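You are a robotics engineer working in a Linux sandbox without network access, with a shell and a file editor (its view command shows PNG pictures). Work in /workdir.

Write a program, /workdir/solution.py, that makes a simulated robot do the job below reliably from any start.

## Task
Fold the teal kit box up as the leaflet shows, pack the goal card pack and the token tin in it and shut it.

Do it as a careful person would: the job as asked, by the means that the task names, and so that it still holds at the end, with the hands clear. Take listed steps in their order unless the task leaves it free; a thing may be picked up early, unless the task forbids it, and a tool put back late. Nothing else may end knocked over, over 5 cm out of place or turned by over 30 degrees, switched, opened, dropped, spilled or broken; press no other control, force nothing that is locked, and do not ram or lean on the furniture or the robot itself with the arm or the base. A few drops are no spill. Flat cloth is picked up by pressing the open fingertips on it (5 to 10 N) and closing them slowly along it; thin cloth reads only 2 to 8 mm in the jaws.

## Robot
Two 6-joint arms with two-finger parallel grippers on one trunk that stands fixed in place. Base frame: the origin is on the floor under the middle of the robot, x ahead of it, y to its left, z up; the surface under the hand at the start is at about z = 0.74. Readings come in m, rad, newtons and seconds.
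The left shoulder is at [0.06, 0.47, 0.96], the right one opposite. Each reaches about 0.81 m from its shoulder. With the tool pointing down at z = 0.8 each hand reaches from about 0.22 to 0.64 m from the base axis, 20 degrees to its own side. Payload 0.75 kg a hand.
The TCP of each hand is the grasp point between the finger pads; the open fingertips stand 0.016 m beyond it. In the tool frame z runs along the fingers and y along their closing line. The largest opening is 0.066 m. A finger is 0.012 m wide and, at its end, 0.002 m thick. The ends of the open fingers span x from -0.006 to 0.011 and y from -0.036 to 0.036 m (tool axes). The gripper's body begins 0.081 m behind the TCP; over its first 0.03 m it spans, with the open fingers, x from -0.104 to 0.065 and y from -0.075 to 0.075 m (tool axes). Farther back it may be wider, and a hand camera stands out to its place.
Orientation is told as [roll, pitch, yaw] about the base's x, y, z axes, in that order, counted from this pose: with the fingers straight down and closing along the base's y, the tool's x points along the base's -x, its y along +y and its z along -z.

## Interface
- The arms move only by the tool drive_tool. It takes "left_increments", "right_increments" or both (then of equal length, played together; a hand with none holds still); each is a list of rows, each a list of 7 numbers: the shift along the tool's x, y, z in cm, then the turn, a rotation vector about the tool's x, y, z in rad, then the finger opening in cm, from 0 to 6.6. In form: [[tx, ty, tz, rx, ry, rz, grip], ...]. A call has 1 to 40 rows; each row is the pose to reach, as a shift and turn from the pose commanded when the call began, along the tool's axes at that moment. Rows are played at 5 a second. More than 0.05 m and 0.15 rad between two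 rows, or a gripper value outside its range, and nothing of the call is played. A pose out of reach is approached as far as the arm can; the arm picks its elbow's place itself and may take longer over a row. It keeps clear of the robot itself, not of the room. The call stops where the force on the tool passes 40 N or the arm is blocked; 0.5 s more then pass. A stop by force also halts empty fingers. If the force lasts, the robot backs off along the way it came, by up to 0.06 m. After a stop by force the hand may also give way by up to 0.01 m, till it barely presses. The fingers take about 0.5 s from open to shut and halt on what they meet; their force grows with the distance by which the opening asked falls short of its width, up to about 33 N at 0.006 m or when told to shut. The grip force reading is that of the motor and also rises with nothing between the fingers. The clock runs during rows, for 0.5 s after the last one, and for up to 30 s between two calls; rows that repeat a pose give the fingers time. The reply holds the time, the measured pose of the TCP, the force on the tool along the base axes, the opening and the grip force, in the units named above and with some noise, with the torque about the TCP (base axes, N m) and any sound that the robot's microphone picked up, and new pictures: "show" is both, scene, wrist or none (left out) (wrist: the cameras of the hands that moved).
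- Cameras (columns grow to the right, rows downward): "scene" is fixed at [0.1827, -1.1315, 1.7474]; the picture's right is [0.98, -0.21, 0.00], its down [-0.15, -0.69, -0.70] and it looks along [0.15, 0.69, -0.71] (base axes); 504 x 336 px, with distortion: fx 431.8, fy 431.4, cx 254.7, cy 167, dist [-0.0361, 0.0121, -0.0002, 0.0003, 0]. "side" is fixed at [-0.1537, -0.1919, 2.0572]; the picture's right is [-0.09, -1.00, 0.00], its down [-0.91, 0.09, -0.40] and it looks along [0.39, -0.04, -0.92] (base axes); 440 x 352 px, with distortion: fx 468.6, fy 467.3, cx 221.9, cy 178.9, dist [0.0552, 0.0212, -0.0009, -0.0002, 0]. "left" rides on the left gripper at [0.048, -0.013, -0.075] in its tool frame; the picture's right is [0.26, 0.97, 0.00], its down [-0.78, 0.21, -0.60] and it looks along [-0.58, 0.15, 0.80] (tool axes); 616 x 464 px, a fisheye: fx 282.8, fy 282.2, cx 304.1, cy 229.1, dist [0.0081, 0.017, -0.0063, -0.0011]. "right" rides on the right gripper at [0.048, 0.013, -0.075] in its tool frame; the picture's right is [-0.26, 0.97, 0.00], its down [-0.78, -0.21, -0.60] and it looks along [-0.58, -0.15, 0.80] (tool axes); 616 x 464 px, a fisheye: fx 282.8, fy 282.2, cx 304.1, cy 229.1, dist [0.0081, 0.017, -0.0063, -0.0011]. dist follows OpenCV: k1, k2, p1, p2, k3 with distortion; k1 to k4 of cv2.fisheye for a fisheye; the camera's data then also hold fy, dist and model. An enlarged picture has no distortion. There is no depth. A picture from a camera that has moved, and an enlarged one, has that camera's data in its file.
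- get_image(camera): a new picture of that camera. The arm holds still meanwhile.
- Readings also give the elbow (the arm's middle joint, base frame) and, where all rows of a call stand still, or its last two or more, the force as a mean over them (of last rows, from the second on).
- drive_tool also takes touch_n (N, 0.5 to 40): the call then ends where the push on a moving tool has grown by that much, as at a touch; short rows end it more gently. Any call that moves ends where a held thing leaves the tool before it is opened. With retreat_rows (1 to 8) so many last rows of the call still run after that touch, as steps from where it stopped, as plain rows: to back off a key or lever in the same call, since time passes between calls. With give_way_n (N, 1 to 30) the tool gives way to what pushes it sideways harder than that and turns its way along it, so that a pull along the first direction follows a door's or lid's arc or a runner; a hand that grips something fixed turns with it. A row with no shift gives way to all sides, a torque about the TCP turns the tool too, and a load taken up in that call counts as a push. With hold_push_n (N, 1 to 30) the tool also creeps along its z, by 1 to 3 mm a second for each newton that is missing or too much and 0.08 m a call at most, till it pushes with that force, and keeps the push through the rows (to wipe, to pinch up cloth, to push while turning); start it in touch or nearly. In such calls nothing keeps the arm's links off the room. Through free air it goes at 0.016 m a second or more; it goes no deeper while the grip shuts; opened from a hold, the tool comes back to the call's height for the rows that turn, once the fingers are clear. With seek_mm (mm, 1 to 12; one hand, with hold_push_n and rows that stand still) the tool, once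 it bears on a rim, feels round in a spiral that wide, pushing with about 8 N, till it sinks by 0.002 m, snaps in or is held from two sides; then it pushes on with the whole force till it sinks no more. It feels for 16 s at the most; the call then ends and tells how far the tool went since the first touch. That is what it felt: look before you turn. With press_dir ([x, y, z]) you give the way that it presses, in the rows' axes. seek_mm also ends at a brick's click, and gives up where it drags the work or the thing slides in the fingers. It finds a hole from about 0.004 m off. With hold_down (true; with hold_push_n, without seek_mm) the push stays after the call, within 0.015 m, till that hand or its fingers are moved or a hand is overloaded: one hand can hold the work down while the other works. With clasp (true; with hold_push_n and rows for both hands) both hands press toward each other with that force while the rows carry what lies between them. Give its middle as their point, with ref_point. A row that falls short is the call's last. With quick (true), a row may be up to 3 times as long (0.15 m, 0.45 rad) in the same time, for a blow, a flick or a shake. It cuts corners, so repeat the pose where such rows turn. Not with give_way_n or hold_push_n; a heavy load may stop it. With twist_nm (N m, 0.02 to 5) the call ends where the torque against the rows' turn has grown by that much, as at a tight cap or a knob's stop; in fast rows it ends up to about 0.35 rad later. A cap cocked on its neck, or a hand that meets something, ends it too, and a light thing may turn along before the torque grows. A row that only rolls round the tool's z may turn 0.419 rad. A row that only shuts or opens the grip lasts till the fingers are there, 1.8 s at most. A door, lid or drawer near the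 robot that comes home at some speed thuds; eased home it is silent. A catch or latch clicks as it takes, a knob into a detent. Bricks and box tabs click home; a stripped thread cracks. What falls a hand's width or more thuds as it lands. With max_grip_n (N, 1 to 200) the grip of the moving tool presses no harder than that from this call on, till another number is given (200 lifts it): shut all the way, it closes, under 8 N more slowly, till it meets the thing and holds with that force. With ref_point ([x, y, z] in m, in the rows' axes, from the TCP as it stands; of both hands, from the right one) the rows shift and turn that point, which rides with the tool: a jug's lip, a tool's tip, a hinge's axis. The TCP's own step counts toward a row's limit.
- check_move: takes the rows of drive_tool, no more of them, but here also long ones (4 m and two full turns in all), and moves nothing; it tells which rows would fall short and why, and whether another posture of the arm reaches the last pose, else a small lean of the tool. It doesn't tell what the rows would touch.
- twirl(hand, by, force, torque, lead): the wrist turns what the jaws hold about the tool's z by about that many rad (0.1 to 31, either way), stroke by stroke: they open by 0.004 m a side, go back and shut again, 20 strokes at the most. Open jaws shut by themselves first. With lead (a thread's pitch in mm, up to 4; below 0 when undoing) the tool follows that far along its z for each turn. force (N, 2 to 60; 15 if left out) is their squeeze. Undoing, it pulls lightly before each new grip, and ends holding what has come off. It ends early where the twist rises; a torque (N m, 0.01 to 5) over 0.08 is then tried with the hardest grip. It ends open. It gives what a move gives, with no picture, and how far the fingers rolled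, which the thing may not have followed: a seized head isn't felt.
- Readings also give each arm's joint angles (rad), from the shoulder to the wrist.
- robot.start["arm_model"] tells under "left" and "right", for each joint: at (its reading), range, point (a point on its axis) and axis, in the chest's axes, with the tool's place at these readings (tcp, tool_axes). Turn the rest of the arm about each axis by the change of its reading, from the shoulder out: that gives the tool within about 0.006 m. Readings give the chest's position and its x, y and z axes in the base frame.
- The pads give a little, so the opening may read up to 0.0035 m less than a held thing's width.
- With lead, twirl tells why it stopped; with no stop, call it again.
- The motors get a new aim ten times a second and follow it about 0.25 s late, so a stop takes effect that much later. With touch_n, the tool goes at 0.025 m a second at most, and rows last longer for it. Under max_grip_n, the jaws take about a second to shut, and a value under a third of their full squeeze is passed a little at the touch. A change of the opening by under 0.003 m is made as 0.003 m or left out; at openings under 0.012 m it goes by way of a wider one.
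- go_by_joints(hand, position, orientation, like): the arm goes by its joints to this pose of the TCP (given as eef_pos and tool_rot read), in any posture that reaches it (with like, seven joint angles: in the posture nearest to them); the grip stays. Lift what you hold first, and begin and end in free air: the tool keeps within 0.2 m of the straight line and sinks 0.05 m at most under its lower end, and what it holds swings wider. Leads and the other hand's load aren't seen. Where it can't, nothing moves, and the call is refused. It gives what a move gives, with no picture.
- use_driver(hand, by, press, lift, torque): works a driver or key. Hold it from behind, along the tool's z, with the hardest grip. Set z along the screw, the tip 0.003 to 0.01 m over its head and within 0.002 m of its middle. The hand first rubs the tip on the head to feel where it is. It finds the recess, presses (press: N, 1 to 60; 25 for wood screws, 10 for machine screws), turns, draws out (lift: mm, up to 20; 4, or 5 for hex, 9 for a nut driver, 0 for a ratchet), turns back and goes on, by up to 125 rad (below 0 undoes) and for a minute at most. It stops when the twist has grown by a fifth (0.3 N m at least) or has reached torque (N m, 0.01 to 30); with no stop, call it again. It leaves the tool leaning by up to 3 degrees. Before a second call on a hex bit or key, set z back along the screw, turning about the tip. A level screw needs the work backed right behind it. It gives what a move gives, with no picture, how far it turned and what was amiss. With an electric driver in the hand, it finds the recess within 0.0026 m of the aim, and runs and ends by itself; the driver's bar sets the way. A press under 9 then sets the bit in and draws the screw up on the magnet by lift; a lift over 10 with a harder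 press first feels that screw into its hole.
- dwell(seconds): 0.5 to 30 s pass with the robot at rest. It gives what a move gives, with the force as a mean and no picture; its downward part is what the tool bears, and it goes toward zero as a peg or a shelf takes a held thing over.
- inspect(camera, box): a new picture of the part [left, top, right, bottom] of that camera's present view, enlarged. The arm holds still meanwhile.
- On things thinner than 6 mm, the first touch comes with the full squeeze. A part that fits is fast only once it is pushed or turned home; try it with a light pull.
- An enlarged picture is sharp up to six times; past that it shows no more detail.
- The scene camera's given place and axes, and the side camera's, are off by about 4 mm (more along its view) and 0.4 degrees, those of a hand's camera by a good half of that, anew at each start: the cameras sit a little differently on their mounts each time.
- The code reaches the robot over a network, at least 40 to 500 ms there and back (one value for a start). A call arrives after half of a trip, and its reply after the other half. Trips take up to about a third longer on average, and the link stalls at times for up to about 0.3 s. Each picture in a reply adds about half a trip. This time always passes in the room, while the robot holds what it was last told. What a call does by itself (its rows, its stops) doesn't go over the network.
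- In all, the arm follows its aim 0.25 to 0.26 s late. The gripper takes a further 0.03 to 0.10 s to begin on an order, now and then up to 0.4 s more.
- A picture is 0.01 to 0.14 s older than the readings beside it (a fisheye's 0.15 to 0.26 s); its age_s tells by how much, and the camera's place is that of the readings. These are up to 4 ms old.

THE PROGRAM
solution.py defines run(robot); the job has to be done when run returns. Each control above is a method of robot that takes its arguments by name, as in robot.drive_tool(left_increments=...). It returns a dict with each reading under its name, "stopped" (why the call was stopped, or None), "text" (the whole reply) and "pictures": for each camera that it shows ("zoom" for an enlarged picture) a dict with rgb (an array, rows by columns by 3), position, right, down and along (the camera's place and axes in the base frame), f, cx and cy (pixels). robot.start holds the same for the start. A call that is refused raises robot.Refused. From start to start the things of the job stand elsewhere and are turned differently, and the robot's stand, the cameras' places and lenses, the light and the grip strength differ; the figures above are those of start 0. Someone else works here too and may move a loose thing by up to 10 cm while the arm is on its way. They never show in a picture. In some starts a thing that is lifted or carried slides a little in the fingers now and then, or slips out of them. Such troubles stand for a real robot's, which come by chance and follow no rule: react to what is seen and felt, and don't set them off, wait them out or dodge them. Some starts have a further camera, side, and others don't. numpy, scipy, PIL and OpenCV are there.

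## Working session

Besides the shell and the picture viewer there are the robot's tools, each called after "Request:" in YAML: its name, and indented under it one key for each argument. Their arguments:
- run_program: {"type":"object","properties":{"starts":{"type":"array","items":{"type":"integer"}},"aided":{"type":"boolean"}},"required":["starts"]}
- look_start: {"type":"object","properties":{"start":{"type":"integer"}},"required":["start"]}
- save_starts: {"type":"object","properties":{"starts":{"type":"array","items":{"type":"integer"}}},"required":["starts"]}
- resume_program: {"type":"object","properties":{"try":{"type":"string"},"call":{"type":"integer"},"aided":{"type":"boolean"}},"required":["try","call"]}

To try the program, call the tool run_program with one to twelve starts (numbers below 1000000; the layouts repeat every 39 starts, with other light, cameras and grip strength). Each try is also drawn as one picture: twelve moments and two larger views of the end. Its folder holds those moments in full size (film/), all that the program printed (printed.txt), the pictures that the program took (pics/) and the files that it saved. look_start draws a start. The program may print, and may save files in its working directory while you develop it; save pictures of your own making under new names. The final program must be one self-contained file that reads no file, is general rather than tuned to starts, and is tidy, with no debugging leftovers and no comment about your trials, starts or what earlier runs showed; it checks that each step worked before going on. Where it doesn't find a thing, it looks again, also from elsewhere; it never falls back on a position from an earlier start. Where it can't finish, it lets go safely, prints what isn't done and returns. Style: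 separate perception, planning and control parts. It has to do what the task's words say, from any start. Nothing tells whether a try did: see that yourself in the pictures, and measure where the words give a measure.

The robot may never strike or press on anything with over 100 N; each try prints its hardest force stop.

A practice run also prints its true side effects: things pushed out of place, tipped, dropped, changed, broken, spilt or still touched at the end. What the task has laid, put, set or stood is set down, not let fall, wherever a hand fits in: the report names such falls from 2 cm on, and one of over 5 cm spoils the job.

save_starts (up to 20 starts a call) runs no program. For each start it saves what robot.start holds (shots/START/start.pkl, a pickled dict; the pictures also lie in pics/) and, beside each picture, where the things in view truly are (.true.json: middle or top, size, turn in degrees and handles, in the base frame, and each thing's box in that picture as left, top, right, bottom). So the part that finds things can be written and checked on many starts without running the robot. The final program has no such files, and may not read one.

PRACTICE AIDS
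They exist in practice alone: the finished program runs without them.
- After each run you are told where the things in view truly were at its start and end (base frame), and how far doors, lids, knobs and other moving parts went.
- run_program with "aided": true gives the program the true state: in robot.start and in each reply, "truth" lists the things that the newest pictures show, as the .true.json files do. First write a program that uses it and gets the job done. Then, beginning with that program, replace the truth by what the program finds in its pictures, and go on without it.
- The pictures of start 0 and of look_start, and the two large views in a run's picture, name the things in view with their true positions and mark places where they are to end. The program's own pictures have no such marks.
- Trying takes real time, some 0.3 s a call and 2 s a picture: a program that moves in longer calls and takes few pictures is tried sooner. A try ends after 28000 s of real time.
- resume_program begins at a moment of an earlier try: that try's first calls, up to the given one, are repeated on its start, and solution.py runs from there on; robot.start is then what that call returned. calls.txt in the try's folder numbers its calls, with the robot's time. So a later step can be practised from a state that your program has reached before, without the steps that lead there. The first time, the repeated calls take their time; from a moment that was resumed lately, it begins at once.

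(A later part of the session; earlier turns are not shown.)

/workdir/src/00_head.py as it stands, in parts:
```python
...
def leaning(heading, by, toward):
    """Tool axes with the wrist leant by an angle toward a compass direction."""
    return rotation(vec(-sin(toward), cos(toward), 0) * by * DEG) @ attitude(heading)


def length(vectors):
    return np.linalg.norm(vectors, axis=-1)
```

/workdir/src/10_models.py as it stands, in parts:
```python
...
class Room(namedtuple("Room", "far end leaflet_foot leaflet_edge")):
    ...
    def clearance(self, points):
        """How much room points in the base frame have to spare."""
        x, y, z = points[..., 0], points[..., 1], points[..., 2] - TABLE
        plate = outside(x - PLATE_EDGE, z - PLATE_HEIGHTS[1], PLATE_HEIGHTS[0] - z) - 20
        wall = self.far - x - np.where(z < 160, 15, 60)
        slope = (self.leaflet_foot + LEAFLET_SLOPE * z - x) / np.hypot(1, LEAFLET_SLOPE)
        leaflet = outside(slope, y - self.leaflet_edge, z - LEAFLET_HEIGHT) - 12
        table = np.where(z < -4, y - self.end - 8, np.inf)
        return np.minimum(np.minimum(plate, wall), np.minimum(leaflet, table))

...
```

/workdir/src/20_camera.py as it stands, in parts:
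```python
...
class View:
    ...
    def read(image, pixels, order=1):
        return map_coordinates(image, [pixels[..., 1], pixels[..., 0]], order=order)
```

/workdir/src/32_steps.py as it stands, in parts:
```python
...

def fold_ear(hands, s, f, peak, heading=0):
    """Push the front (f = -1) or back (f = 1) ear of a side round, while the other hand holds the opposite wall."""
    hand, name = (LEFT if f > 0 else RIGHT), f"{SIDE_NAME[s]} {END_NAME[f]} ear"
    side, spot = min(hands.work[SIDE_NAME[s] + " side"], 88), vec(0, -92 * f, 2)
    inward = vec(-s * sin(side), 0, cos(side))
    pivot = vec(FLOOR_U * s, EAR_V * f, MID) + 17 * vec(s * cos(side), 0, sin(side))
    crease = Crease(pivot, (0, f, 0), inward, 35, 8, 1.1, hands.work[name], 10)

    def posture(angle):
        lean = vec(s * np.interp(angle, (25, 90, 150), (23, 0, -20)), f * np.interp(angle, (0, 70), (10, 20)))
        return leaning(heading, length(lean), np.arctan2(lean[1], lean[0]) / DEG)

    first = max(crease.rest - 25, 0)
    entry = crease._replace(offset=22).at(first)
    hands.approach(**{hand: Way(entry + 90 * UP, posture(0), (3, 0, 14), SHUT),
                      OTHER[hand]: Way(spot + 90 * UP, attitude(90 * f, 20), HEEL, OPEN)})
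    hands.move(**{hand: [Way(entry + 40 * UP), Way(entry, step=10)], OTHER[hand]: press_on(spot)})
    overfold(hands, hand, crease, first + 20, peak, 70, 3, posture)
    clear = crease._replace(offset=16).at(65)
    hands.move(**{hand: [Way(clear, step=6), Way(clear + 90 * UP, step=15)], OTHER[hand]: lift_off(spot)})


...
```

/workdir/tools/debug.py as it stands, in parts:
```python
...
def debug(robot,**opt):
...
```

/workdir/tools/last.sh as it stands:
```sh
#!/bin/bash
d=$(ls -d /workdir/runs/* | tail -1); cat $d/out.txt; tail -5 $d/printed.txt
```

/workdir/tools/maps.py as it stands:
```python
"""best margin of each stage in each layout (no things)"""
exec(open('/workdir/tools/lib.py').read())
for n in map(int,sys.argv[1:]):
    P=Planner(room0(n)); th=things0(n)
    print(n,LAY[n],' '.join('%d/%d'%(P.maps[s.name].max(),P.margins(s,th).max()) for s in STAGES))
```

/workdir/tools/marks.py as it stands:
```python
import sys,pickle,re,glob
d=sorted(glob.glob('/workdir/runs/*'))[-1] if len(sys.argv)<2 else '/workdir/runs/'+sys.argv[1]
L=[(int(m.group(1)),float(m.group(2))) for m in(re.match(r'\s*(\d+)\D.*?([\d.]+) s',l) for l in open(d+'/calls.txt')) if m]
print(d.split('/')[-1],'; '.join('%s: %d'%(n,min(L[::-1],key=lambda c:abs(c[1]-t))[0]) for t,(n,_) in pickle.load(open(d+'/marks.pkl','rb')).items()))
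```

```bash
cd /workdir; python3 - <<'E'
import cv2,numpy as np,glob
a=cv2.imread('shots/5/pics/000_scene.png')[0:260,170:470]; b=cv2.imread(sorted(glob.glob('runs/047_start5/pics/*_left.png'))[3])
a=cv2.resize(a,None,fx=464/260,fy=464/260,interpolation=cv2.INTER_CUBIC); cv2.imwrite('view/a.png',np.hstack([a,b]))
E
```

```text
(no output)
```

View /workdir/view/a.png

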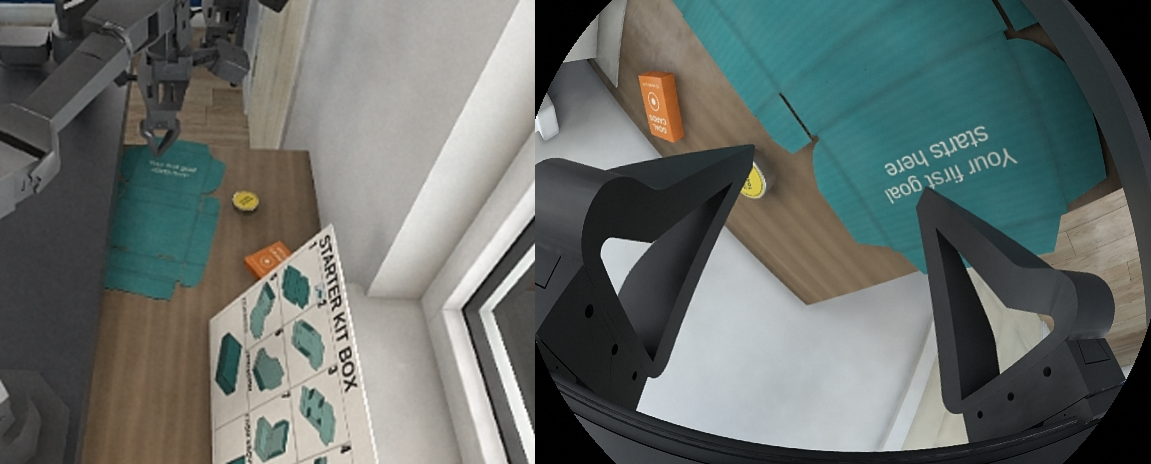

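```bash
cd /workdir; python3 - <<'E'
p='src/32_steps.py'; s=open(p).read()
s=s.replace("def fold_ear(hands, s, f, peak, heading=0):","def fold_ear(hands, s, f, peak):").replace("return leaning(heading, length(lean),","return leaning(-55 * f * (s > 0), length(lean),")
open(p,'w').write(s)
p='src/10_models.py'; s=open(p).read()
s=s.replace("np.where(z < 160, 15, 60)","np.where(z < 160, 15, 30)")
open(p,'w').write(s)
E
python3 tools/maps.py 0 5 9; python3 tools/clear.py 0 3 4 5 6; cat > solution.py <<'E'
exec(open('/workdir/tools/debug.py').read())
def run(robot): debug(robot, truth_angles=True, verbose=(1,8), stop=9, resume='049_start0')
E
```

```text
0 (640, 225) 41/20 28/28 48/6 20/20 36/13 42/41 33/9 27/27 18/18 37/24 46/46 56/52 66/52 31/31 66/49
5 (590, 285) 23/-11 19/4 34/-4 3/3 16/4 20/12 27/-7 15/14 4/1 15/9 24/12 38/13 55/27 31/20 54/26
9 (595, 345) 5/-12 23/0 27/-7 3/3 11/2 18/3 20/-3 10/5 1/1 8/4 12/6 20/20 54/19 31/31 47/40
3 turn in the far back ear [348.  -4.   6.] 34s {}
4 turn in the near back ear [432. -46.   0.] 32s {}
5 turn in the far front ear [334.  24.  -6.] 32s {}
6 turn in the near front ear [432.  52.   0.] 31s {}
```

Request:
resume_program:
  try: "049_start0"
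  call: 26
  aided: true

```text
start 0: the program ran to its end; ended at 373 s after 191 calls; force stops 1, the hardest at 40 N; side effects: none; picture: runs/054_start0/film.png
truly, at the start (base frame, m): teal kit box middle [0.326, -0.105, 0.741], turned -3.0 degrees; goal card pack middle [0.554, -0.119, 0.749], turned -78.0 degrees; teal kit box inside top [0.326, -0.103, 0.743], turned -3.0 degrees; token tin middle [0.527, 0.025, 0.749], turned -111.0 degrees; teal kit box inner wall middle [0.319, -0.247, 0.741], turned to 0.0 degrees (shut 90.0, open 0.0); teal kit box wall top middle [0.32, -0.223, 0.741], turned to -0.0 degrees (shut 90.0, open 0.0); teal kit box front wall middle [0.321, -0.198, 0.741], turned to -0.0 degrees (shut 90.0, open 0.0); teal kit box right front ear middle [0.426, -0.206, 0.741], turned to -0.0 degrees (shut 90.0, open 0.0); teal kit box lid middle [0.336, 0.076, 0.741], turned to 0.0 degrees (shut 90.0, open 0.0); teal kit box back wall middle [0.331, -0.012, 0.741], turned to -0.0 degrees (shut 90.0, open 0.0); teal kit box left front ear middle [0.216, -0.194, 0.741], turned to -0.0 degrees (shut 90.0, open 0.0); teal kit box right lid wing middle [0.432, 0.074, 0.741], turned to 0.0 degrees (shut 90.0, open 0.0); box leaflet middle [0.529, -0.475, 0.873], turned -90.0 degrees; teal kit box right back ear middle [0.436, -0.018, 0.741], turned to 0.0 degrees (shut 90.0, open 0.0); teal kit box lid flap middle [0.34, 0.159, 0.741], turned to 0.0 degrees (shut 90.0, open 0.0); teal kit box left lid wing middle [0.241, 0.084, 0.741], turned to 0.0 degrees (shut 90.0, open 0.0)
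truly, at the end (base frame, m): teal kit box middle [0.338, 0.037, 0.742], turned -18.0 degrees; goal card pack middle [0.554, -0.119, 0.749], turned -78.0 degrees; teal kit box inside top [0.339, 0.038, 0.743], turned -18.0 degrees; token tin middle [0.527, 0.025, 0.749], turned -111.0 degrees; teal kit box lid flap middle [0.417, 0.279, 0.795], turned to 1.4 degrees (shut 90.0, open 0.0); teal kit box lid middle [0.393, 0.205, 0.765], turned to 20.9 degrees (shut 90.0, open 0.0); teal kit box left lid wing middle [0.303, 0.237, 0.766], turned to 0.1 degrees (shut 90.0, open 0.0); teal kit box right lid wing middle [0.484, 0.178, 0.766], turned to 0.1 degrees (shut 90.0, open 0.0); teal kit box back wall middle [0.367, 0.126, 0.742], turned to -0.0 degrees (shut 90.0, open 0.0); teal kit box right front ear middle [0.409, -0.086, 0.742], turned to 0.1 degrees (shut 90.0, open 0.0); teal kit box left back ear middle [0.266, 0.157, 0.742], turned to 0.0 degrees (shut 90.0, open 0.0); teal kit box wall top middle [0.302, -0.076, 0.742], turned to 0.5 degrees (shut 90.0, open 0.0); teal kit box front wall middle [0.309, -0.052, 0.742], turned to 0.1 degrees (shut 90.0, open 0.0); teal kit box inner wall middle [0.294, -0.099, 0.742], turned to 0.0 degrees (shut 90.0, open 0.0); teal kit box right back ear middle [0.467, 0.092, 0.742], turned to 0.0 degrees (shut 90.0, open 0.0); teal kit box right side middle [0.439, 0.004, 0.742], turned to 0.0 degrees (shut 90.0, open 0.0)
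truly, parts that move: teal kit box inner wall turns from 90 (shut) to 0 (open) degrees: 0 at the start, 0 to 0 on the way, 0 at the end; teal kit box wall top turns from 90 (shut) to 0 (open) degrees: -0 at the start, -0 to 0.5 on the way, 0.5 at the end; teal kit box front wall turns from 90 (shut) to 0 (open) degrees: -0 at the start, -0.1 to 0.1 on the way, 0.1 at the end; teal kit box right front ear turns from 90 (shut) to 0 (open) degrees: -0 at the start, -0 to 0.1 on the way, 0.1 at the end; teal kit box lid turns from 90 (shut) to 0 (open) degrees: 0 at the start, 0 to 29.2 on the way, 20.9 at the end; teal kit box back wall turns from 90 (shut) to 0 (open) degrees: -0 at the start, -1.8 to -0 on the way, -0 at the end; teal kit box left front ear turns from 90 (shut) to 0 (open) degrees: -0 at the start, -0 to 0.1 on the way, 0.1 at the end; teal kit box right lid wing turns from 90 (shut) to 0 (open) degrees: 0 at the start, 0 to 0.1 on the way, 0.1 at the end
```

```bash
cd /workdir; tools/last.sh; python3 tools/marks.py
```

```text
1 raise the far side
  slide to (320 38 -24)
  120 see (343 31 -9) moved (23 -7 15) true(347 32 -9 z1 t0) n888
  slide to (320 38 -24)
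  144 see (340 33 -11) moved (20 -5 13) true(344 34 -11 z1 t0) n886
  slide to (320 38 -24)
Trying again: stopped in row 3 (right hand): the force on the tool passed its limit at 40 N (the readings are from after the stop); the commanded pose is now the measured one
  173 see (341 38 -14) moved (1 5 -3) true(345 39 -14 z1 t0) n866
  slide to (320 38 -24)
  196 see (331 35 -17) moved (11 -3 7) true(335 36 -17 z1 t0) n887
  act m11 more 0
    200.8 l(0 140 110)e(1 -1 2)f(0 0 0)w0 r(143 -94 110)e(19 -7 11)f(0 0 0)w66 Fs=0 (335 36 -17 z1 t0)
    204.4 l(0 154 7)e(-1 0 -1)f(0 0 -2)w0 Fs=0 (337 40 -17 z26 t12)
    207.9 r(122 -58 8)e(18 -5 11)f(0 0 0)w66 Fs=0 (337 41 -17 z28 t13)
    210.8 l(0 140 75)e(0 -1 1)f(0 0 0)w0 Fs=0 (336 37 -17 z1 t0)
    215.1 l(-30 10 2)e(-1 0 0)f(0 0 -15)w65 Fs=0 (337 36 -17 z0 t0)
    216.3 r(115 -58 8)e(12 -1 15)f(-1 0 3)w66 l(-30 10 2)e(-1 0 0)f(1 0 -15)w65 Fs=0 (337 36 -17 z0 t0)
    217.6 r(112 -58 16)e(-1 -1 8)f(-3 3 -3)w66 l(-30 10 2)e(-1 0 0)f(1 -1 -15)w65 Fs=0 (337 36 -17 z0 t0)
    218.8 r(108 -58 22)e(-3 0 8)f(-3 3 -3)w66 l(-30 10 2)e(-1 0 0)f(2 -2 -15)w65 Fs=0 (337 36 -17 z0 t0)
    220.1 r(102 -58 27)e(-7 -1 8)f(-4 3 -4)w66 l(-30 10 2)e(-1 0 0)f(2 -2 -15)w65 Fs=0 (337 36 -17 z0 t0)
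    221.3 r(95 -58 31)e(-8 -2 7)f(-4 3 -4)w66 l(-30 10 2)e(-1 0 0)f(2 -2 -15)w65 Fs=0 (337 36 -17 z0 t0)
    222.6 r(87 -58 33)e(-10 -3 6)f(-4 4 -6)w66 l(-30 10 2)e(-1 0 0)f(2 -2 -15)w65 Fs=0 (337 36 -17 z0 t0)
    223.9 r(80 -58 32)e(-8 -6 4)f(-4 4 -7)w66 l(-30 10 2)e(-1 0 0)f(2 -2 -15)w66 Fs=0 (337 36 -17 z0 t0)
    225.1 r(72 -58 30)e(-7 -7 2)f(-4 4 -8)w66 l(-30 10 2)e(-1 0 0)f(2 -2 -15)w66 Fs=0 (337 36 -17 z0 t0)
    226.4 r(65 -58 27)e(-1 -8 2)f(-3 5 -10)w66 l(-30 10 2)e(0 0 0)f(1 -2 -15)w66 Fs=0 (337 36 -17 z0 t0)
    227.6 r(60 -58 21)e(4 -11 -1)f(-2 5 -11)w66 l(-30 10 2)e(0 0 0)f(1 -2 -15)w66 Fs=0 (337 36 -17 z0 t0)
    228.5 r(60 -58 21)e(2 -11 -3)f(-2 5 -11)w66 l(-30 10 2)e(0 0 0)f(1 -3 -15)w66 Fs=0 (337 36 -17 z0 t0)
    230.9 r(98 -58 29)e(19 -6 12)f(0 0 0)w66 l(-30 10 2)e(-1 0 0)f(0 0 -15)w65 Fs=0 (337 36 -17 z0 t0)
    233.6 l(-30 10 92)e(-1 -1 0)f(0 0 0)w66 r(125 -58 110)e(21 -6 14)f(0 0 0)w66 Fs=0 (336 37 -17 z1 t0)
  240 see (333 35 -17) moved (1 0 0) true(336 37 -17 z1 t0) Fs=0/0 n886
  act m9 more 0
    245.3 l(0 140 110)e(0 0 -1)f(0 0 0)w0 r(143 -94 110)e(19 -6 10)f(0 0 0)w66 Fs=0 (336 37 -17 z1 t0)
    249.0 l(0 154 7)e(-1 0 -1)f(0 0 -2)w0 Fs=0 (338 40 -16 z26 t12)
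    252.4 r(122 -58 8)e(18 -4 11)f(0 0 0)w66 Fs=0 (338 41 -16 z30 t14)
    255.1 l(0 140 75)e(0 -1 0)f(0 0 0)w0 Fs=0 (337 36 -17 z1 t0)
    259.3 l(-30 10 2)e(0 0 0)f(0 0 -15)w65 Fs=0 (337 36 -17 z0 t0)
    260.6 r(115 -58 8)e(11 -1 15)f(-1 0 3)w66 l(-30 10 2)e(0 0 0)f(1 0 -15)w65 Fs=0 (337 36 -17 z0 t0)
    261.8 r(112 -58 16)e(-1 0 9)f(-3 3 -3)w66 l(-30 10 2)e(0 0 0)f(1 -1 -15)w65 Fs=0 (337 36 -17 z0 t0)
    263.1 r(108 -58 22)e(-3 -1 9)f(-3 3 -3)w66 l(-30 10 2)e(0 0 0)f(2 -2 -15)w65 Fs=0 (337 36 -17 z0 t0)
    264.4 r(102 -58 27)e(-7 0 7)f(-3 3 -4)w66 l(-30 10 2)e(0 0 0)f(2 -2 -15)w66 Fs=0 (337 36 -17 z0 t0)
    265.6 r(95 -58 31)e(-8 -1 6)f(-4 3 -4)w66 l(-30 10 2)e(0 0 0)f(2 -2 -15)w66 Fs=0 (337 36 -17 z0 t0)
    267.0 r(87 -58 33)e(-9 -3 5)f(-4 4 -6)w66 l(-30 10 2)e(0 0 0)f(2 -2 -15)w66 Fs=0 (337 36 -17 z0 t0)
    268.3 r(80 -58 32)e(-8 -3 4)f(-4 4 -7)w66 l(-30 10 2)e(0 0 0)f(2 -2 -15)w66 Fs=0 (337 36 -17 z0 t0)
    269.5 r(72 -58 30)e(-5 -6 2)f(-3 4 -8)w66 l(-30 10 2)e(0 0 0)f(2 -2 -15)w66 Fs=0 (337 36 -17 z0 t0)
    270.8 r(65 -58 27)e(0 -8 2)f(-3 4 -10)w66 l(-30 10 2)e(0 0 0)f(1 -2 -15)w66 Fs=0 (337 36 -17 z0 t0)
    272.1 r(60 -58 21)e(4 -12 -2)f(-2 5 -11)w66 l(-30 10 2)e(0 0 0)f(1 -2 -15)w66 Fs=0 (337 36 -17 z0 t0)
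    272.9 r(60 -58 21)e(1 -10 -3)f(-2 5 -10)w66 l(-30 10 2)e(0 0 0)f(1 -3 -15)w66 Fs=0 (337 36 -17 z0 t0)
    275.4 r(98 -58 29)e(18 -5 12)f(0 0 0)w66 l(-30 10 2)e(0 0 0)f(0 0 -15)w65 Fs=0 (337 36 -17 z0 t0)
    278.1 l(-30 10 92)e(0 -1 0)f(0 0 0)w66 r(125 -58 110)e(19 -7 13)f(0 0 0)w66 Fs=0 (337 37 -17 z1 t0)
  285 see (334 35 -17) moved (1 0 0) true(337 37 -17 z1 t0) Fs=0/0 n882
  act m9 more 0
    289.7 l(0 140 110)e(0 0 0)f(0 0 0)w0 r(143 -94 110)e(20 -6 11)f(0 0 0)w66 Fs=0 (337 37 -17 z1 t0)
    293.4 l(0 154 7)e(-1 0 -3)f(0 0 -2)w0 Fs=0 (338 41 -17 z30 t14)
    296.8 r(122 -58 8)e(18 -5 12)f(0 0 0)w66 Fs=0 (338 41 -17 z31 t15)
    299.5 l(0 140 75)e(1 0 0)f(0 0 0)w0 Fs=0 (337 36 -17 z1 t0)
    303.7 l(-30 10 2)e(-2 0 0)f(0 0 -15)w65 Fs=0 (338 36 -17 z0 t0)
    305.0 r(115 -58 8)e(11 -1 15)f(-1 0 3)w66 l(-30 10 2)e(-2 0 0)f(1 0 -15)w65 Fs=0 (338 36 -17 z0 t0)
    306.2 r(112 -58 16)e(-1 -1 9)f(-3 3 -3)w66 l(-30 10 2)e(-1 0 0)f(1 -1 -15)w65 Fs=0 (338 36 -17 z0 t0)
    307.5 r(108 -58 22)e(-4 0 8)f(-3 3 -3)w66 l(-30 10 2)e(-1 0 0)f(1 -2 -15)w65 Fs=0 (338 36 -17 z0 t0)
    308.7 r(102 -58 27)e(-6 0 8)f(-3 3 -4)w66 l(-30 10 2)e(-1 0 0)f(2 -2 -15)w65 Fs=0 (338 36 -17 z0 t0)
    310.0 r(95 -58 31)e(-8 -1 7)f(-4 3 -4)w66 l(-30 10 2)e(-1 0 0)f(2 -2 -15)w65 Fs=0 (338 36 -17 z0 t0)
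    311.2 r(87 -58 33)e(-9 -3 5)f(-4 4 -6)w66 l(-30 10 2)e(-1 0 0)f(2 -2 -15)w65 Fs=0 (338 36 -17 z0 t0)
    312.5 r(80 -58 32)e(-8 -6 3)f(-4 4 -7)w66 l(-30 10 2)e(-1 0 0)f(2 -2 -15)w65 Fs=0 (338 36 -17 z0 t0)
    313.7 r(72 -58 30)e(-6 -7 1)f(-3 4 -8)w66 l(-30 10 2)e(-1 0 0)f(2 -2 -15)w65 Fs=0 (338 36 -17 z0 t0)
    315.0 r(65 -58 27)e(-1 -8 2)f(-3 5 -10)w66 l(-30 10 2)e(-1 0 0)f(1 -2 -15)w65 Fs=0 (338 36 -17 z0 t0)
    316.2 r(60 -58 21)e(3 -11 -3)f(-2 5 -11)w66 l(-30 10 2)e(-1 0 0)f(1 -2 -15)w65 Fs=0 (338 36 -17 z0 t0)
    317.1 r(60 -58 21)e(1 -11 -4)f(-2 5 -10)w66 l(-30 10 2)e(-1 0 0)f(1 -3 -15)w65 Fs=0 (338 36 -17 z0 t0)
    319.6 r(98 -58 29)e(19 -6 12)f(0 0 0)w66 l(-30 10 2)e(-1 0 0)f(0 0 -15)w65 Fs=0 (338 36 -17 z0 t0)
    322.2 l(-30 10 92)e(1 -1 0)f(0 0 0)w66 r(125 -58 110)e(18 -6 11)f(0 0 0)w66 Fs=0 (338 36 -17 z1 t0)
  329 see (334 35 -18) moved (1 0 0) true(338 36 -17 z1 t0) Fs=0/0 n871
  act m9 more 0
    333.8 l(0 140 110)e(0 0 0)f(0 0 0)w0 r(143 -94 110)e(19 -6 10)f(0 0 0)w66 Fs=0 (338 36 -17 z1 t0)
    337.4 l(0 154 7)e(-1 0 -2)f(0 0 -2)w0 Fs=0 (339 41 -17 z29 t14)
    340.9 r(122 -58 8)e(18 -4 11)f(0 0 0)w66 Fs=0 (339 41 -17 z31 t15)
    343.5 l(0 140 75)e(1 -1 -1)f(0 0 0)w0 Fs=0 (338 37 -18 z1 t0)
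    347.8 l(-30 10 2)e(0 1 0)f(0 0 -15)w65 Fs=0 (339 36 -18 z0 t0)
    349.1 r(115 -58 8)e(11 -1 16)f(-1 0 3)w66 l(-30 10 2)e(0 1 0)f(1 0 -15)w65 Fs=0 (339 37 -18 z0 t0)
    350.3 r(112 -58 16)e(0 -1 9)f(-2 3 -3)w66 l(-30 10 2)e(0 1 0)f(1 -1 -15)w65 Fs=0 (339 37 -18 z0 t0)
    351.6 r(108 -58 22)e(-3 0 9)f(-3 3 -3)w66 l(-30 10 2)e(0 1 0)f(1 -2 -15)w65 Fs=0 (339 36 -18 z0 t0)
    352.8 r(102 -58 27)e(-6 0 8)f(-3 3 -4)w66 l(-30 10 2)e(0 1 0)f(2 -2 -15)w65 Fs=0 (339 36 -18 z0 t0)
    354.1 r(95 -58 31)e(-8 -1 7)f(-4 3 -4)w66 l(-30 10 2)e(0 1 0)f(2 -2 -15)w65 Fs=0 (339 36 -18 z0 t0)
    355.4 r(87 -58 33)e(-10 -2 4)f(-4 4 -6)w66 l(-30 10 2)e(0 1 0)f(2 -2 -15)w65 Fs=0 (339 36 -18 z0 t0)
    356.7 r(80 -58 32)e(-7 -4 3)f(-4 4 -7)w66 l(-30 10 2)e(0 1 0)f(2 -2 -15)w66 Fs=0 (339 36 -18 z0 t0)
    357.9 r(72 -58 30)e(-6 -6 1)f(-3 4 -8)w66 l(-30 10 2)e(0 1 0)f(2 -2 -15)w66 Fs=0 (339 36 -18 z0 t0)
    359.2 r(65 -58 27)e(-2 -8 1)f(-3 5 -9)w66 l(-30 10 2)e(0 0 0)f(1 -2 -15)w66 Fs=0 (339 36 -18 z0 t0)
    360.4 r(60 -58 21)e(5 -11 -2)f(-1 5 -11)w66 l(-30 10 2)e(0 0 0)f(1 -2 -15)w66 Fs=0 (339 36 -18 z0 t0)
    361.3 r(60 -58 21)e(1 -11 -3)f(-2 5 -10)w66 l(-30 10 2)e(0 1 0)f(1 -3 -15)w66 Fs=0 (339 36 -18 z0 t0)
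    363.8 r(98 -58 29)e(19 -5 12)f(0 0 0)w66 l(-30 10 2)e(0 1 0)f(0 0 -15)w65 Fs=0 (339 36 -18 z0 t0)
    366.4 l(-30 10 92)e(0 -1 1)f(0 0 0)w66 r(125 -58 110)e(20 -6 14)f(0 0 0)w66 Fs=0 (338 37 -18 z1 t0)
  373 see (334 35 -18) moved (0 0 -1) true(338 37 -18 z1 t0) Fs=0/0 n876
EXC Trouble('could not raise the far side') [('work', 175), ('g', 46), ('fold', 152)]
t 373 wall 295 cpu 14 calls 191
054_start0 0 crease the lid: 11; 0 act: 19; 1 raise the far side: 26; 1 act: 65; 1 act: 103; 1 act: 141; 1 act: 179
```

```bash
cd /workdir && ls -la . src tools dev && wc -l src/*.py && cat src/00_head.py src/10_models.py src/12_hand.py
```

```text
.:
total 44
drwxr-xr-x 10 agent agent 4096 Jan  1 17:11 .
drwxr-xr-x 22 root  root  4096 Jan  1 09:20 ..
drwxr-xr-x  3 agent agent 4096 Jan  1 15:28 dev
drwxr-xr-x  2 agent agent 4096 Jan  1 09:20 pics
drwxr-xr-x 63 agent agent 4096 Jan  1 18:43 runs
drwxr-xr-x 22 agent agent 4096 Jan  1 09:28 shots
-rw-r--r--  1 agent agent  137 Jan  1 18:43 solution.py
drwxr-xr-x  2 agent agent 4096 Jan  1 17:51 src
drwxr-xr-x  3 agent agent 4096 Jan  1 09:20 start0
drwxr-xr-x  3 agent agent 4096 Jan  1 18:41 tools
drwxr-xr-x  2 agent agent 4096 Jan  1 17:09 view

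dev:
total 192
drwxr-xr-x  3 agent agent   4096 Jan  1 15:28 .
drwxr-xr-x 10 agent agent   4096 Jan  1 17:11 ..
drwxr-xr-x  2 agent agent   4096 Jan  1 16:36 __pycache__
-rw-r--r--  1 agent agent   2643 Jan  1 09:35 arm0.py
-rw-r--r--  1 agent agent   5406 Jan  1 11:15 arm1.py
-rw-r--r--  1 agent agent   7793 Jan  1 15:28 arm2.py
-rw-r--r--  1 agent agent   2180 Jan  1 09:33 base.py
-rw-r--r--  1 agent agent    916 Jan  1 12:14 chain.py
-rw-r--r--  1 agent agent   3125 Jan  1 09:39 flatfit.py
-rw-r--r--  1 agent agent   3516 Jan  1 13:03 model.py
-rw-r--r--  1 agent agent 116351 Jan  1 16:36 state.pkl
-rw-r--r--  1 agent agent  23801 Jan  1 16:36 steps.py
-rw-r--r--  1 agent agent   3089 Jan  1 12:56 steps_old.py

src:
total 124
drwxr-xr-x  2 agent agent  4096 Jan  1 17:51 .
drwxr-xr-x 10 agent agent  4096 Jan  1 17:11 ..
-rw-r--r--  1 agent agent  2238 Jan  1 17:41 00_head.py
-rw-r--r--  1 agent agent 11195 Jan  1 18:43 10_models.py
-rw-r--r--  1 agent agent   734 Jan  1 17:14 12_hand.py
-rw-r--r--  1 agent agent  4180 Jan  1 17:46 20_camera.py
-rw-r--r--  1 agent agent  8037 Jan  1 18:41 22_tracker.py
-rw-r--r--  1 agent agent  2265 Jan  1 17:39 24_calib.py
-rw-r--r--  1 agent agent  5276 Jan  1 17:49 26_scene.py
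-rw-r--r--  1 agent agent  3354 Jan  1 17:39 30_mover.py
-rw-r--r--  1 agent agent 16295 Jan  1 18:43 32_steps.py
-rw-r--r--  1 agent agent  7608 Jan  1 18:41 33_stages.py
-rw-r--r--  1 agent agent 14119 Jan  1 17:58 34_planner.py
-rw-r--r--  1 agent agent  1445 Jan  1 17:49 36_views.py
-rw-r--r--  1 agent agent  9528 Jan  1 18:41 50_control.py
-rw-r--r--  1 agent agent  8143 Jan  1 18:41 60_job.py

tools:
total 84
drwxr-xr-x  3 agent agent 4096 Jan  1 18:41 .
drwxr-xr-x 10 agent agent 4096 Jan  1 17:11 ..
drwxr-xr-x  2 agent agent 4096 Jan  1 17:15 __pycache__
-rw-r--r--  1 agent agent  937 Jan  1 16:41 an4.py
-rw-r--r--  1 agent agent 1542 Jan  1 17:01 an4b.py
-rw-r--r--  1 agent agent 1789 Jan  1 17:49 clear.py
-rw-r--r--  1 agent agent  910 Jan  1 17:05 corner.py
-rw-r--r--  1 agent agent 6454 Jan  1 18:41 debug.py
-rw-r--r--  1 agent agent 2948 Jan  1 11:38 dry.py
-rw-r--r--  1 agent agent 1273 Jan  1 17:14 fake.py
-rw-r--r--  1 agent agent 2450 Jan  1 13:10 holder.py
-rwxr-xr-x  1 agent agent   89 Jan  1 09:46 last.sh
-rw-r--r--  1 agent agent  737 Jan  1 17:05 lay.py
-rw-r--r--  1 agent agent 2135 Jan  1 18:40 lib.py
-rw-r--r--  1 agent agent  272 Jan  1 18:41 maps.py
-rw-r--r--  1 agent agent  397 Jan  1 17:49 marks.py
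-rw-r--r--  1 agent agent  862 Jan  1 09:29 mont.py
-rw-r--r--  1 agent agent  192 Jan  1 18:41 par.sh
-rw-r--r--  1 agent agent 1453 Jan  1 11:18 top.py
-rw-r--r--  1 agent agent  575 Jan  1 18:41 track.py
   83 src/00_head.py
  264 src/10_models.py
   21 src/12_hand.py
   90 src/20_camera.py
  142 src/22_tracker.py
   42 src/24_calib.py
  101 src/26_scene.py
   67 src/30_mover.py
  306 src/32_steps.py
  145 src/33_stages.py
  287 src/34_planner.py
   30 src/36_views.py
  176 src/50_control.py
  185 src/60_job.py
 1939 total
"""Fold the teal kit box, pack the card pack and the token tin in it, and shut it.

Lengths are in mm, angles in degrees (joint angles in rad), forces in N.
Box frame: the origin lies on the table under the middle of the box floor, v points
to the lid, u to the far side (to the right, seen from the box's front) and z up.
"""
from collections import namedtuple
from functools import partial
from itertools import product

import cv2
import numpy as np
from scipy.ndimage import map_coordinates
from scipy.optimize import least_squares
from scipy.spatial import cKDTree
from scipy.spatial.transform import Rotation

LEFT, RIGHT = "left", "right"
HANDS = (LEFT, RIGHT)
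OTHER = {LEFT: RIGHT, RIGHT: LEFT}
DEG = np.pi / 180
TABLE = 740.0
UP = np.array([0.0, 0.0, 1.0])
TOOL_DOWN = np.diag([-1.0, 1.0, -1.0])


class Trouble(Exception):
    """A step did not work."""


class Stopped(Trouble):
    """The robot ended a move early."""


def vec(*values):
    return np.array(values, float)


def sin(degrees):
    return np.sin(degrees * DEG)


def cos(degrees):
    return np.cos(degrees * DEG)


def wrap(degrees, period=360):
    return (degrees + period / 2) % period - period / 2


def rotation(vector):
    return cv2.Rodrigues(np.array(vector, float))[0]


def rotation_vector(matrix):
    return Rotation.from_matrix(matrix).as_rotvec()


def about(axis, degrees):
    """Rotation about the x (0), y (1) or z (2) axis; an array of angles gives a stack."""
    c, s = cos(np.asarray(degrees, float)), sin(np.asarray(degrees, float))
    i, j = (axis + 1) % 3, (axis + 2) % 3
    matrix = np.zeros(c.shape + (3, 3))
    matrix[..., axis, axis] = 1
    matrix[..., i, i] = matrix[..., j, j] = c
    matrix[..., j, i], matrix[..., i, j] = s, -s
    return matrix


def attitude(heading=0, pitch=0, roll=0):
    """Tool axes: pitch points the fingers along the heading, roll to its left."""
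    return about(2, heading) @ about(0, roll) @ about(1, -pitch) @ TOOL_DOWN


def leaning(heading, by, toward):
    """Tool axes with the wrist leant by an angle toward a compass direction."""
    return rotation(vec(-sin(toward), cos(toward), 0) * by * DEG) @ attitude(heading)


def length(vectors):
    return np.linalg.norm(vectors, axis=-1)


# ======================================================================================
# Models: the box, the things to pack, the arms and the grippers
# ======================================================================================

CARD = 2.7
MID = CARD / 2
FLOOR_U, FLOOR_V, WALL, WALL_TOP = 84.0, 71.6, 43.1, 6.7
EAR_V, WING_U, LID_V, FLAP_V = 68.2, 79.6, 114.7, 247.6
SIDE_NAME = {1: "far", -1: "near"}
END_NAME = {1: "back", -1: "front"}

Panel = namedtuple("Panel", "parent hinge outward outline")


def make_panels():
    """The flat blank, parents first; outlines run counter-clockwise."""
    def mirrored(points):
        return [(-u, v) for u, v in points[::-1]]

    def both(points):
        return points + mirrored(points)

    panels = {
        "floor": Panel(None, None, None, both([(84, -71.6), (84, 71.6)])),
        "front wall": Panel("floor", (0, -71.6), (0, -1), both([(84, -114.7), (84, -71.6)])),
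        "wall top": Panel("front wall", (0, -114.7), (0, -1), both([(81.5, -121.4), (81.5, -114.7)])),
        "inner wall": Panel("wall top", (0, -121.4), (0, -1), both(
            [(28, -162), (30, -164.7), (61, -164.7), (63, -162), (78.5, -162), (81.5, -121.4)])),
        "back wall": Panel("floor", (0, 71.6), (0, 1), both([(84, 71.6), (84, 114.7)])),
        "lid": Panel("back wall", (0, 114.7), (0, 1), both([(79.7, 114.7), (79.7, 247.6)])),
        "flap": Panel("lid", (0, 247.6), (0, 1), both([(74.5, 247.6), (63, 282)])),
    }
    for s, name in SIDE_NAME.items():
        placed = list if s > 0 else mirrored
        side = name + " side"
        panels[side] = Panel("floor", (84 * s, 0), (s, 0), placed(
            [(84, -68.2), (127.2, -68.2), (127.2, 68.2), (84, 68.2)]))
        panels[name + " front ear"] = Panel(side, (0, -68.2), (0, -1), placed(
            [(86.8, -123.5), (115, -123.5), (125, -107), (125, -68.2), (86.8, -68.2)]))
        panels[name + " back ear"] = Panel(side, (0, 68.2), (0, 1), placed(
            [(86.8, 68.2), (125, 68.2), (125, 100), (115, 117.5), (86.8, 117.5)]))
        panels[name + " wing"] = Panel("lid", (79.6 * s, 0), (s, 0), placed(
            [(79.6, 120.5), (88, 123), (98, 131), (108, 144), (114.5, 158), (114.5, 227), (79.6, 240.5)]))
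    return panels


PANELS = make_panels()
NAMES = list(PANELS)
HINGES = NAMES[1:]


def chain(name):
    """The hinges between the floor and a panel."""
    return [] if name == "floor" else chain(PANELS[name].parent) + [name]


def hull_lines(outline):
    """Outward normals and offsets of an outline's convex hull."""
    hull = cv2.convexHull(np.array(outline, np.float32))[:, 0].astype(float)
    edge = np.roll(hull, -1, 0) - hull
    normal = np.c_[edge[:, 1], -edge[:, 0]] / length(edge)[:, None]
    return normal, (hull * normal).sum(1)


HULLS = [hull_lines(panel.outline) for panel in PANELS.values()]
CARRIES = np.array([[hinge in chain(name) for hinge in HINGES] for name in NAMES])


def outside_by(index, points):
    """How far points of a panel's plane lie outside its outline."""
    normal, offset = HULLS[index]
    return (points[..., :2] @ normal.T - offset).max(-1)


def crease_at(index, point):
    """The hinge on which a point of a panel's outline lies, or -1 on a cut edge."""
    for other, name in enumerate(NAMES):
        joined = PANELS[name].parent == NAMES[index] or PANELS[NAMES[index]].parent == name
        if joined and outside_by(other, point) < 0.5:
            return max(index, other) - 1
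    return -1


def sample_panels(edge_step=4.0, face_step=13.0):
    """Rows of (panel, u, v, du, dv, hinge) along the outlines and of (panel, u, v) on the faces."""
    edges, faces = [], []
    for index, panel in enumerate(PANELS.values()):
        outline = np.array(panel.outline, float)
        for a, b in zip(outline, np.roll(outline, -1, 0)):
            count = int(length(b - a) / edge_step)
            for i in range(count):
                point = a + (b - a) * (i + 0.5) / count
                edges.append((index, *point, *(b - a) / length(b - a), crease_at(index, point)))
        low, high = outline.min(0) + 3, outline.max(0) - 3
        grid = product(*(np.linspace(a, b, int((b - a) / face_step) + 2) for a, b in zip(low, high)))
        faces += [(index, *point) for point in grid if outside_by(index, np.array(point)) < -2.9]
    return np.array(edges), np.array(faces)


EDGE_SAMPLES, FACE_SAMPLES = sample_panels()


class Placed:
    """Something with a frame on the table, at a place (x, y, yaw)."""

    place = None

    @property
    def origin(self):
        return vec(*self.place[:2], TABLE)

    @property
    def axes(self):
        return about(2, self.place[2])

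    def to_base(self, points):
        return np.asarray(points, float) @ self.axes.T + self.origin

    def to_own(self, points):
        return (np.asarray(points, float) - self.origin) @ self.axes


class Box(Placed):
    """Place and hinge angles of the box."""

    def __init__(self, state=()):
        self.state = np.zeros(3 + len(HINGES))
        self.state[:len(state)] = state
        self.place = self.state[:3]

    def __getitem__(self, hinge):
        return self.state[3 + HINGES.index(hinge)]

    def folded(self, angles):
        box = Box(self.state)
        for hinge, angle in angles.items():
            box.state[3 + HINGES.index(hinge)] = angle
        return box

    def moved(self, place):
        return Box(np.r_[place, self.state[3:]])

    def outline(self):
        return self.points(EDGE_SAMPLES)

    def frames(self):
        """For each panel, the turn and shift from the flat blank to the base frame."""
        frames = {"floor": (self.axes, self.origin)}
        for name, angle in zip(HINGES, self.state[3:]):
            parent, hinge, outward, _ = PANELS[name]
            turn, shift = frames[parent]
            fold = rotation(vec(outward[1], -outward[0], 0) * angle * DEG)
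            pivot = vec(*hinge, MID)
            frames[name] = turn @ fold, shift + turn @ (pivot - fold @ pivot)
        return tuple(map(np.array, zip(*frames.values())))

    def points(self, samples=FACE_SAMPLES):
        """Samples in the middle of the card, in the base frame."""
        turns, shifts = self.frames()
        index = samples[:, 0].astype(int)
        flat = np.c_[samples[:, 1:3], np.full(len(samples), MID)]
        return np.einsum("nij,nj->ni", turns[index], flat) + shifts[index]


THING_HEIGHT = 19.0
PLATE_EDGE, PLATE_HEIGHTS = 170.0, (50.0, 93.0)
TABLE_DEPTH = 490.0
LEAFLET_SLOPE, LEAFLET_HEIGHT = 0.73, 265.0


def outside(*gaps):
    """Distance from a region, given how far a point lies beyond each of its faces."""
    gaps = np.broadcast_arrays(*gaps)
    return np.sqrt(sum(np.maximum(gap, 0) ** 2 for gap in gaps)) + np.minimum(np.maximum.reduce(gaps), 0)


class Room(namedtuple("Room", "far end leaflet_foot leaflet_edge")):
    """The table's far edge (x) and left end (y), and the foot (x) and left edge (y) of the leaning leaflet."""

    def clearance(self, points):
        """How much room points in the base frame have to spare."""
        x, y, z = points[..., 0], points[..., 1], points[..., 2] - TABLE
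        plate = outside(x - PLATE_EDGE, z - PLATE_HEIGHTS[1], PLATE_HEIGHTS[0] - z) - 20
        wall = self.far - x - np.where(z < 160, 15, 30)
        slope = (self.leaflet_foot + LEAFLET_SLOPE * z - x) / np.hypot(1, LEAFLET_SLOPE)
        leaflet = outside(slope, y - self.leaflet_edge, z - LEAFLET_HEIGHT) - 12
        table = np.where(z < -4, y - self.end - 8, np.inf)
        return np.minimum(np.minimum(plate, wall), np.minimum(leaflet, table))

    def support(self, points):
        """How far points lie inside the table's outline."""
        return np.minimum(self.end - points[..., 1], points[..., 0] - (self.far - TABLE_DEPTH))


class Thing(Placed):
    """A flat thing with rounded corners, lying at some height; it is gripped across its own x axis."""

    def __init__(self, name, half, rounding, place=(0, 0, 0), base=0.0):
        self.name, self.half, self.rounding, self.place, self.base = name, vec(*half), rounding, vec(*place), base
        self.round = rounding == max(half)

    def moved(self, place, base=None):
        return Thing(self.name, self.half, self.rounding, place, self.base if base is None else base)

    def distance(self, points):
        own = self.to_own(points)
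        gaps = np.abs(own[..., :2]) - self.half + self.rounding
        return outside(outside(gaps[..., 0], gaps[..., 1]) - self.rounding, own[..., 2] - self.base - THING_HEIGHT)

    def rim(self, inset=0.0, count=48):
        """Points round the top face in its own frame."""
        angles = np.arange(count) * 360 / count
        rays = np.c_[cos(angles), sin(angles)]
        reach = self.half[0] - inset if self.round else 1 / np.abs(rays / (self.half - inset)).max(1)[:, None]
        return np.c_[rays * reach, np.full(count, self.base + THING_HEIGHT)]

    def outline(self):
        return self.to_base(np.vstack([self.rim(), self.rim() - THING_HEIGHT * UP]))


PACK = Thing("goal card pack", (28, 43), 0)
TIN = Thing("token tin", (27, 27), 27)


UPPER_ARM, FOREARM, HAND_LENGTH = np.hypot(59.5, 300.0), 300.0, 199.8
ELBOW_OFFSET = np.arctan2(59.5, 300.0)
JOINT_RANGE = np.array([(-175, 175), (-104, 70), (2, 178), (-175, 175), (-105, 126), (-175, 175)]) * DEG
JOINT_AXES = ((2, -1), (1, 1), (1, 1), (2, -1), (1, 1), (2, -1))
LINKS = np.array([(0, 0, 0), (59.5, 0, 300), (0, 0, 200), (0, 0, 100), (0, 0, 105), (0, 0, 94.8)])
SHOULDER = {LEFT: vec(60, 470, 960), RIGHT: vec(60, -470, 960)}


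def forward(hand, joints):
    """TCP, tool axes, and a point on and the direction of each joint's axis."""
    point, axes, pivots, directions = SHOULDER[hand], np.eye(3), [], []
    for (axis, sign), link, angle in zip(JOINT_AXES, LINKS, joints):
        pivots.append(point)
        directions.append(sign * axes[:, axis])
        axes = axes @ about(axis, sign * angle / DEG)
        point = point + axes @ link
    return point, axes, np.array(pivots), np.array(directions)


def inverse(hand, tcp, axes):
    """Joint angles (elbow up, wrist unflipped) for one pose or a stack of poses."""
    wrist = tcp - HAND_LENGTH * axes[..., 2] - SHOULDER[hand]
    out, height = np.hypot(wrist[..., 0], wrist[..., 1]), wrist[..., 2]
    bend = np.arccos(np.clip((out ** 2 + height ** 2 - UPPER_ARM ** 2 - FOREARM ** 2)
                             / (2 * UPPER_ARM * FOREARM), -1, 1))
    waist = -np.arctan2(wrist[..., 1], wrist[..., 0])
    upper = np.arctan2(out, height) - np.arctan2(FOREARM * np.sin(bend), UPPER_ARM + FOREARM * np.cos(bend))
    rest = about(1, -(upper + bend) / DEG) @ about(2, waist / DEG) @ axes
    return np.stack([waist, upper - ELBOW_OFFSET, bend + ELBOW_OFFSET,
                     -np.arctan2(rest[..., 1, 2], rest[..., 0, 2]),
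                     np.arccos(np.clip(rest[..., 2, 2], -1, 1)),
                     -np.arctan2(rest[..., 2, 1], -rest[..., 2, 0])], -1)


def tool_pose(reply, hand):
    """The TCP and the tool axes as a reply reads them."""
    axes = Rotation.from_euler("xyz", reply[hand + "_tool_rot"]).as_matrix() @ TOOL_DOWN
    return 1000 * np.array(reply[hand + "_eef_pos"]), axes


OPEN = 66.0


def frustum(first, second):
    """Corners of two rectangles (x0, x1, y0, y1, z) in tool axes."""
    return np.array([(x, y, z) for x0, x1, y0, y1, z in (first, second) for x in (x0, x1) for y in (y0, y1)], float)


FINGER = frustum((-3, 9, 0, 2, 16), (-26, 30, 6, 25, -48))
GRIPPER_BODY = np.vstack([
    frustum((-15, 21, -75, 75, -74), (-15, 21, -75, 75, -98)),
    frustum((43, 65, -24, 24, -70), (20, 65, -24, 24, -92)),
    frustum((-110, -95, -25, 25, -97), (-110, -40, -25, 25, -137)),
    frustum((-33, 33, -33, 33, -150), (-33, 33, -33, 33, -220))])


def fingers(opening):
    """Corner points of the two fingers in tool axes."""
    return [(FINGER + vec(0, opening / 2, 0)) * (1, s, 1) for s in (1, -1)]
```

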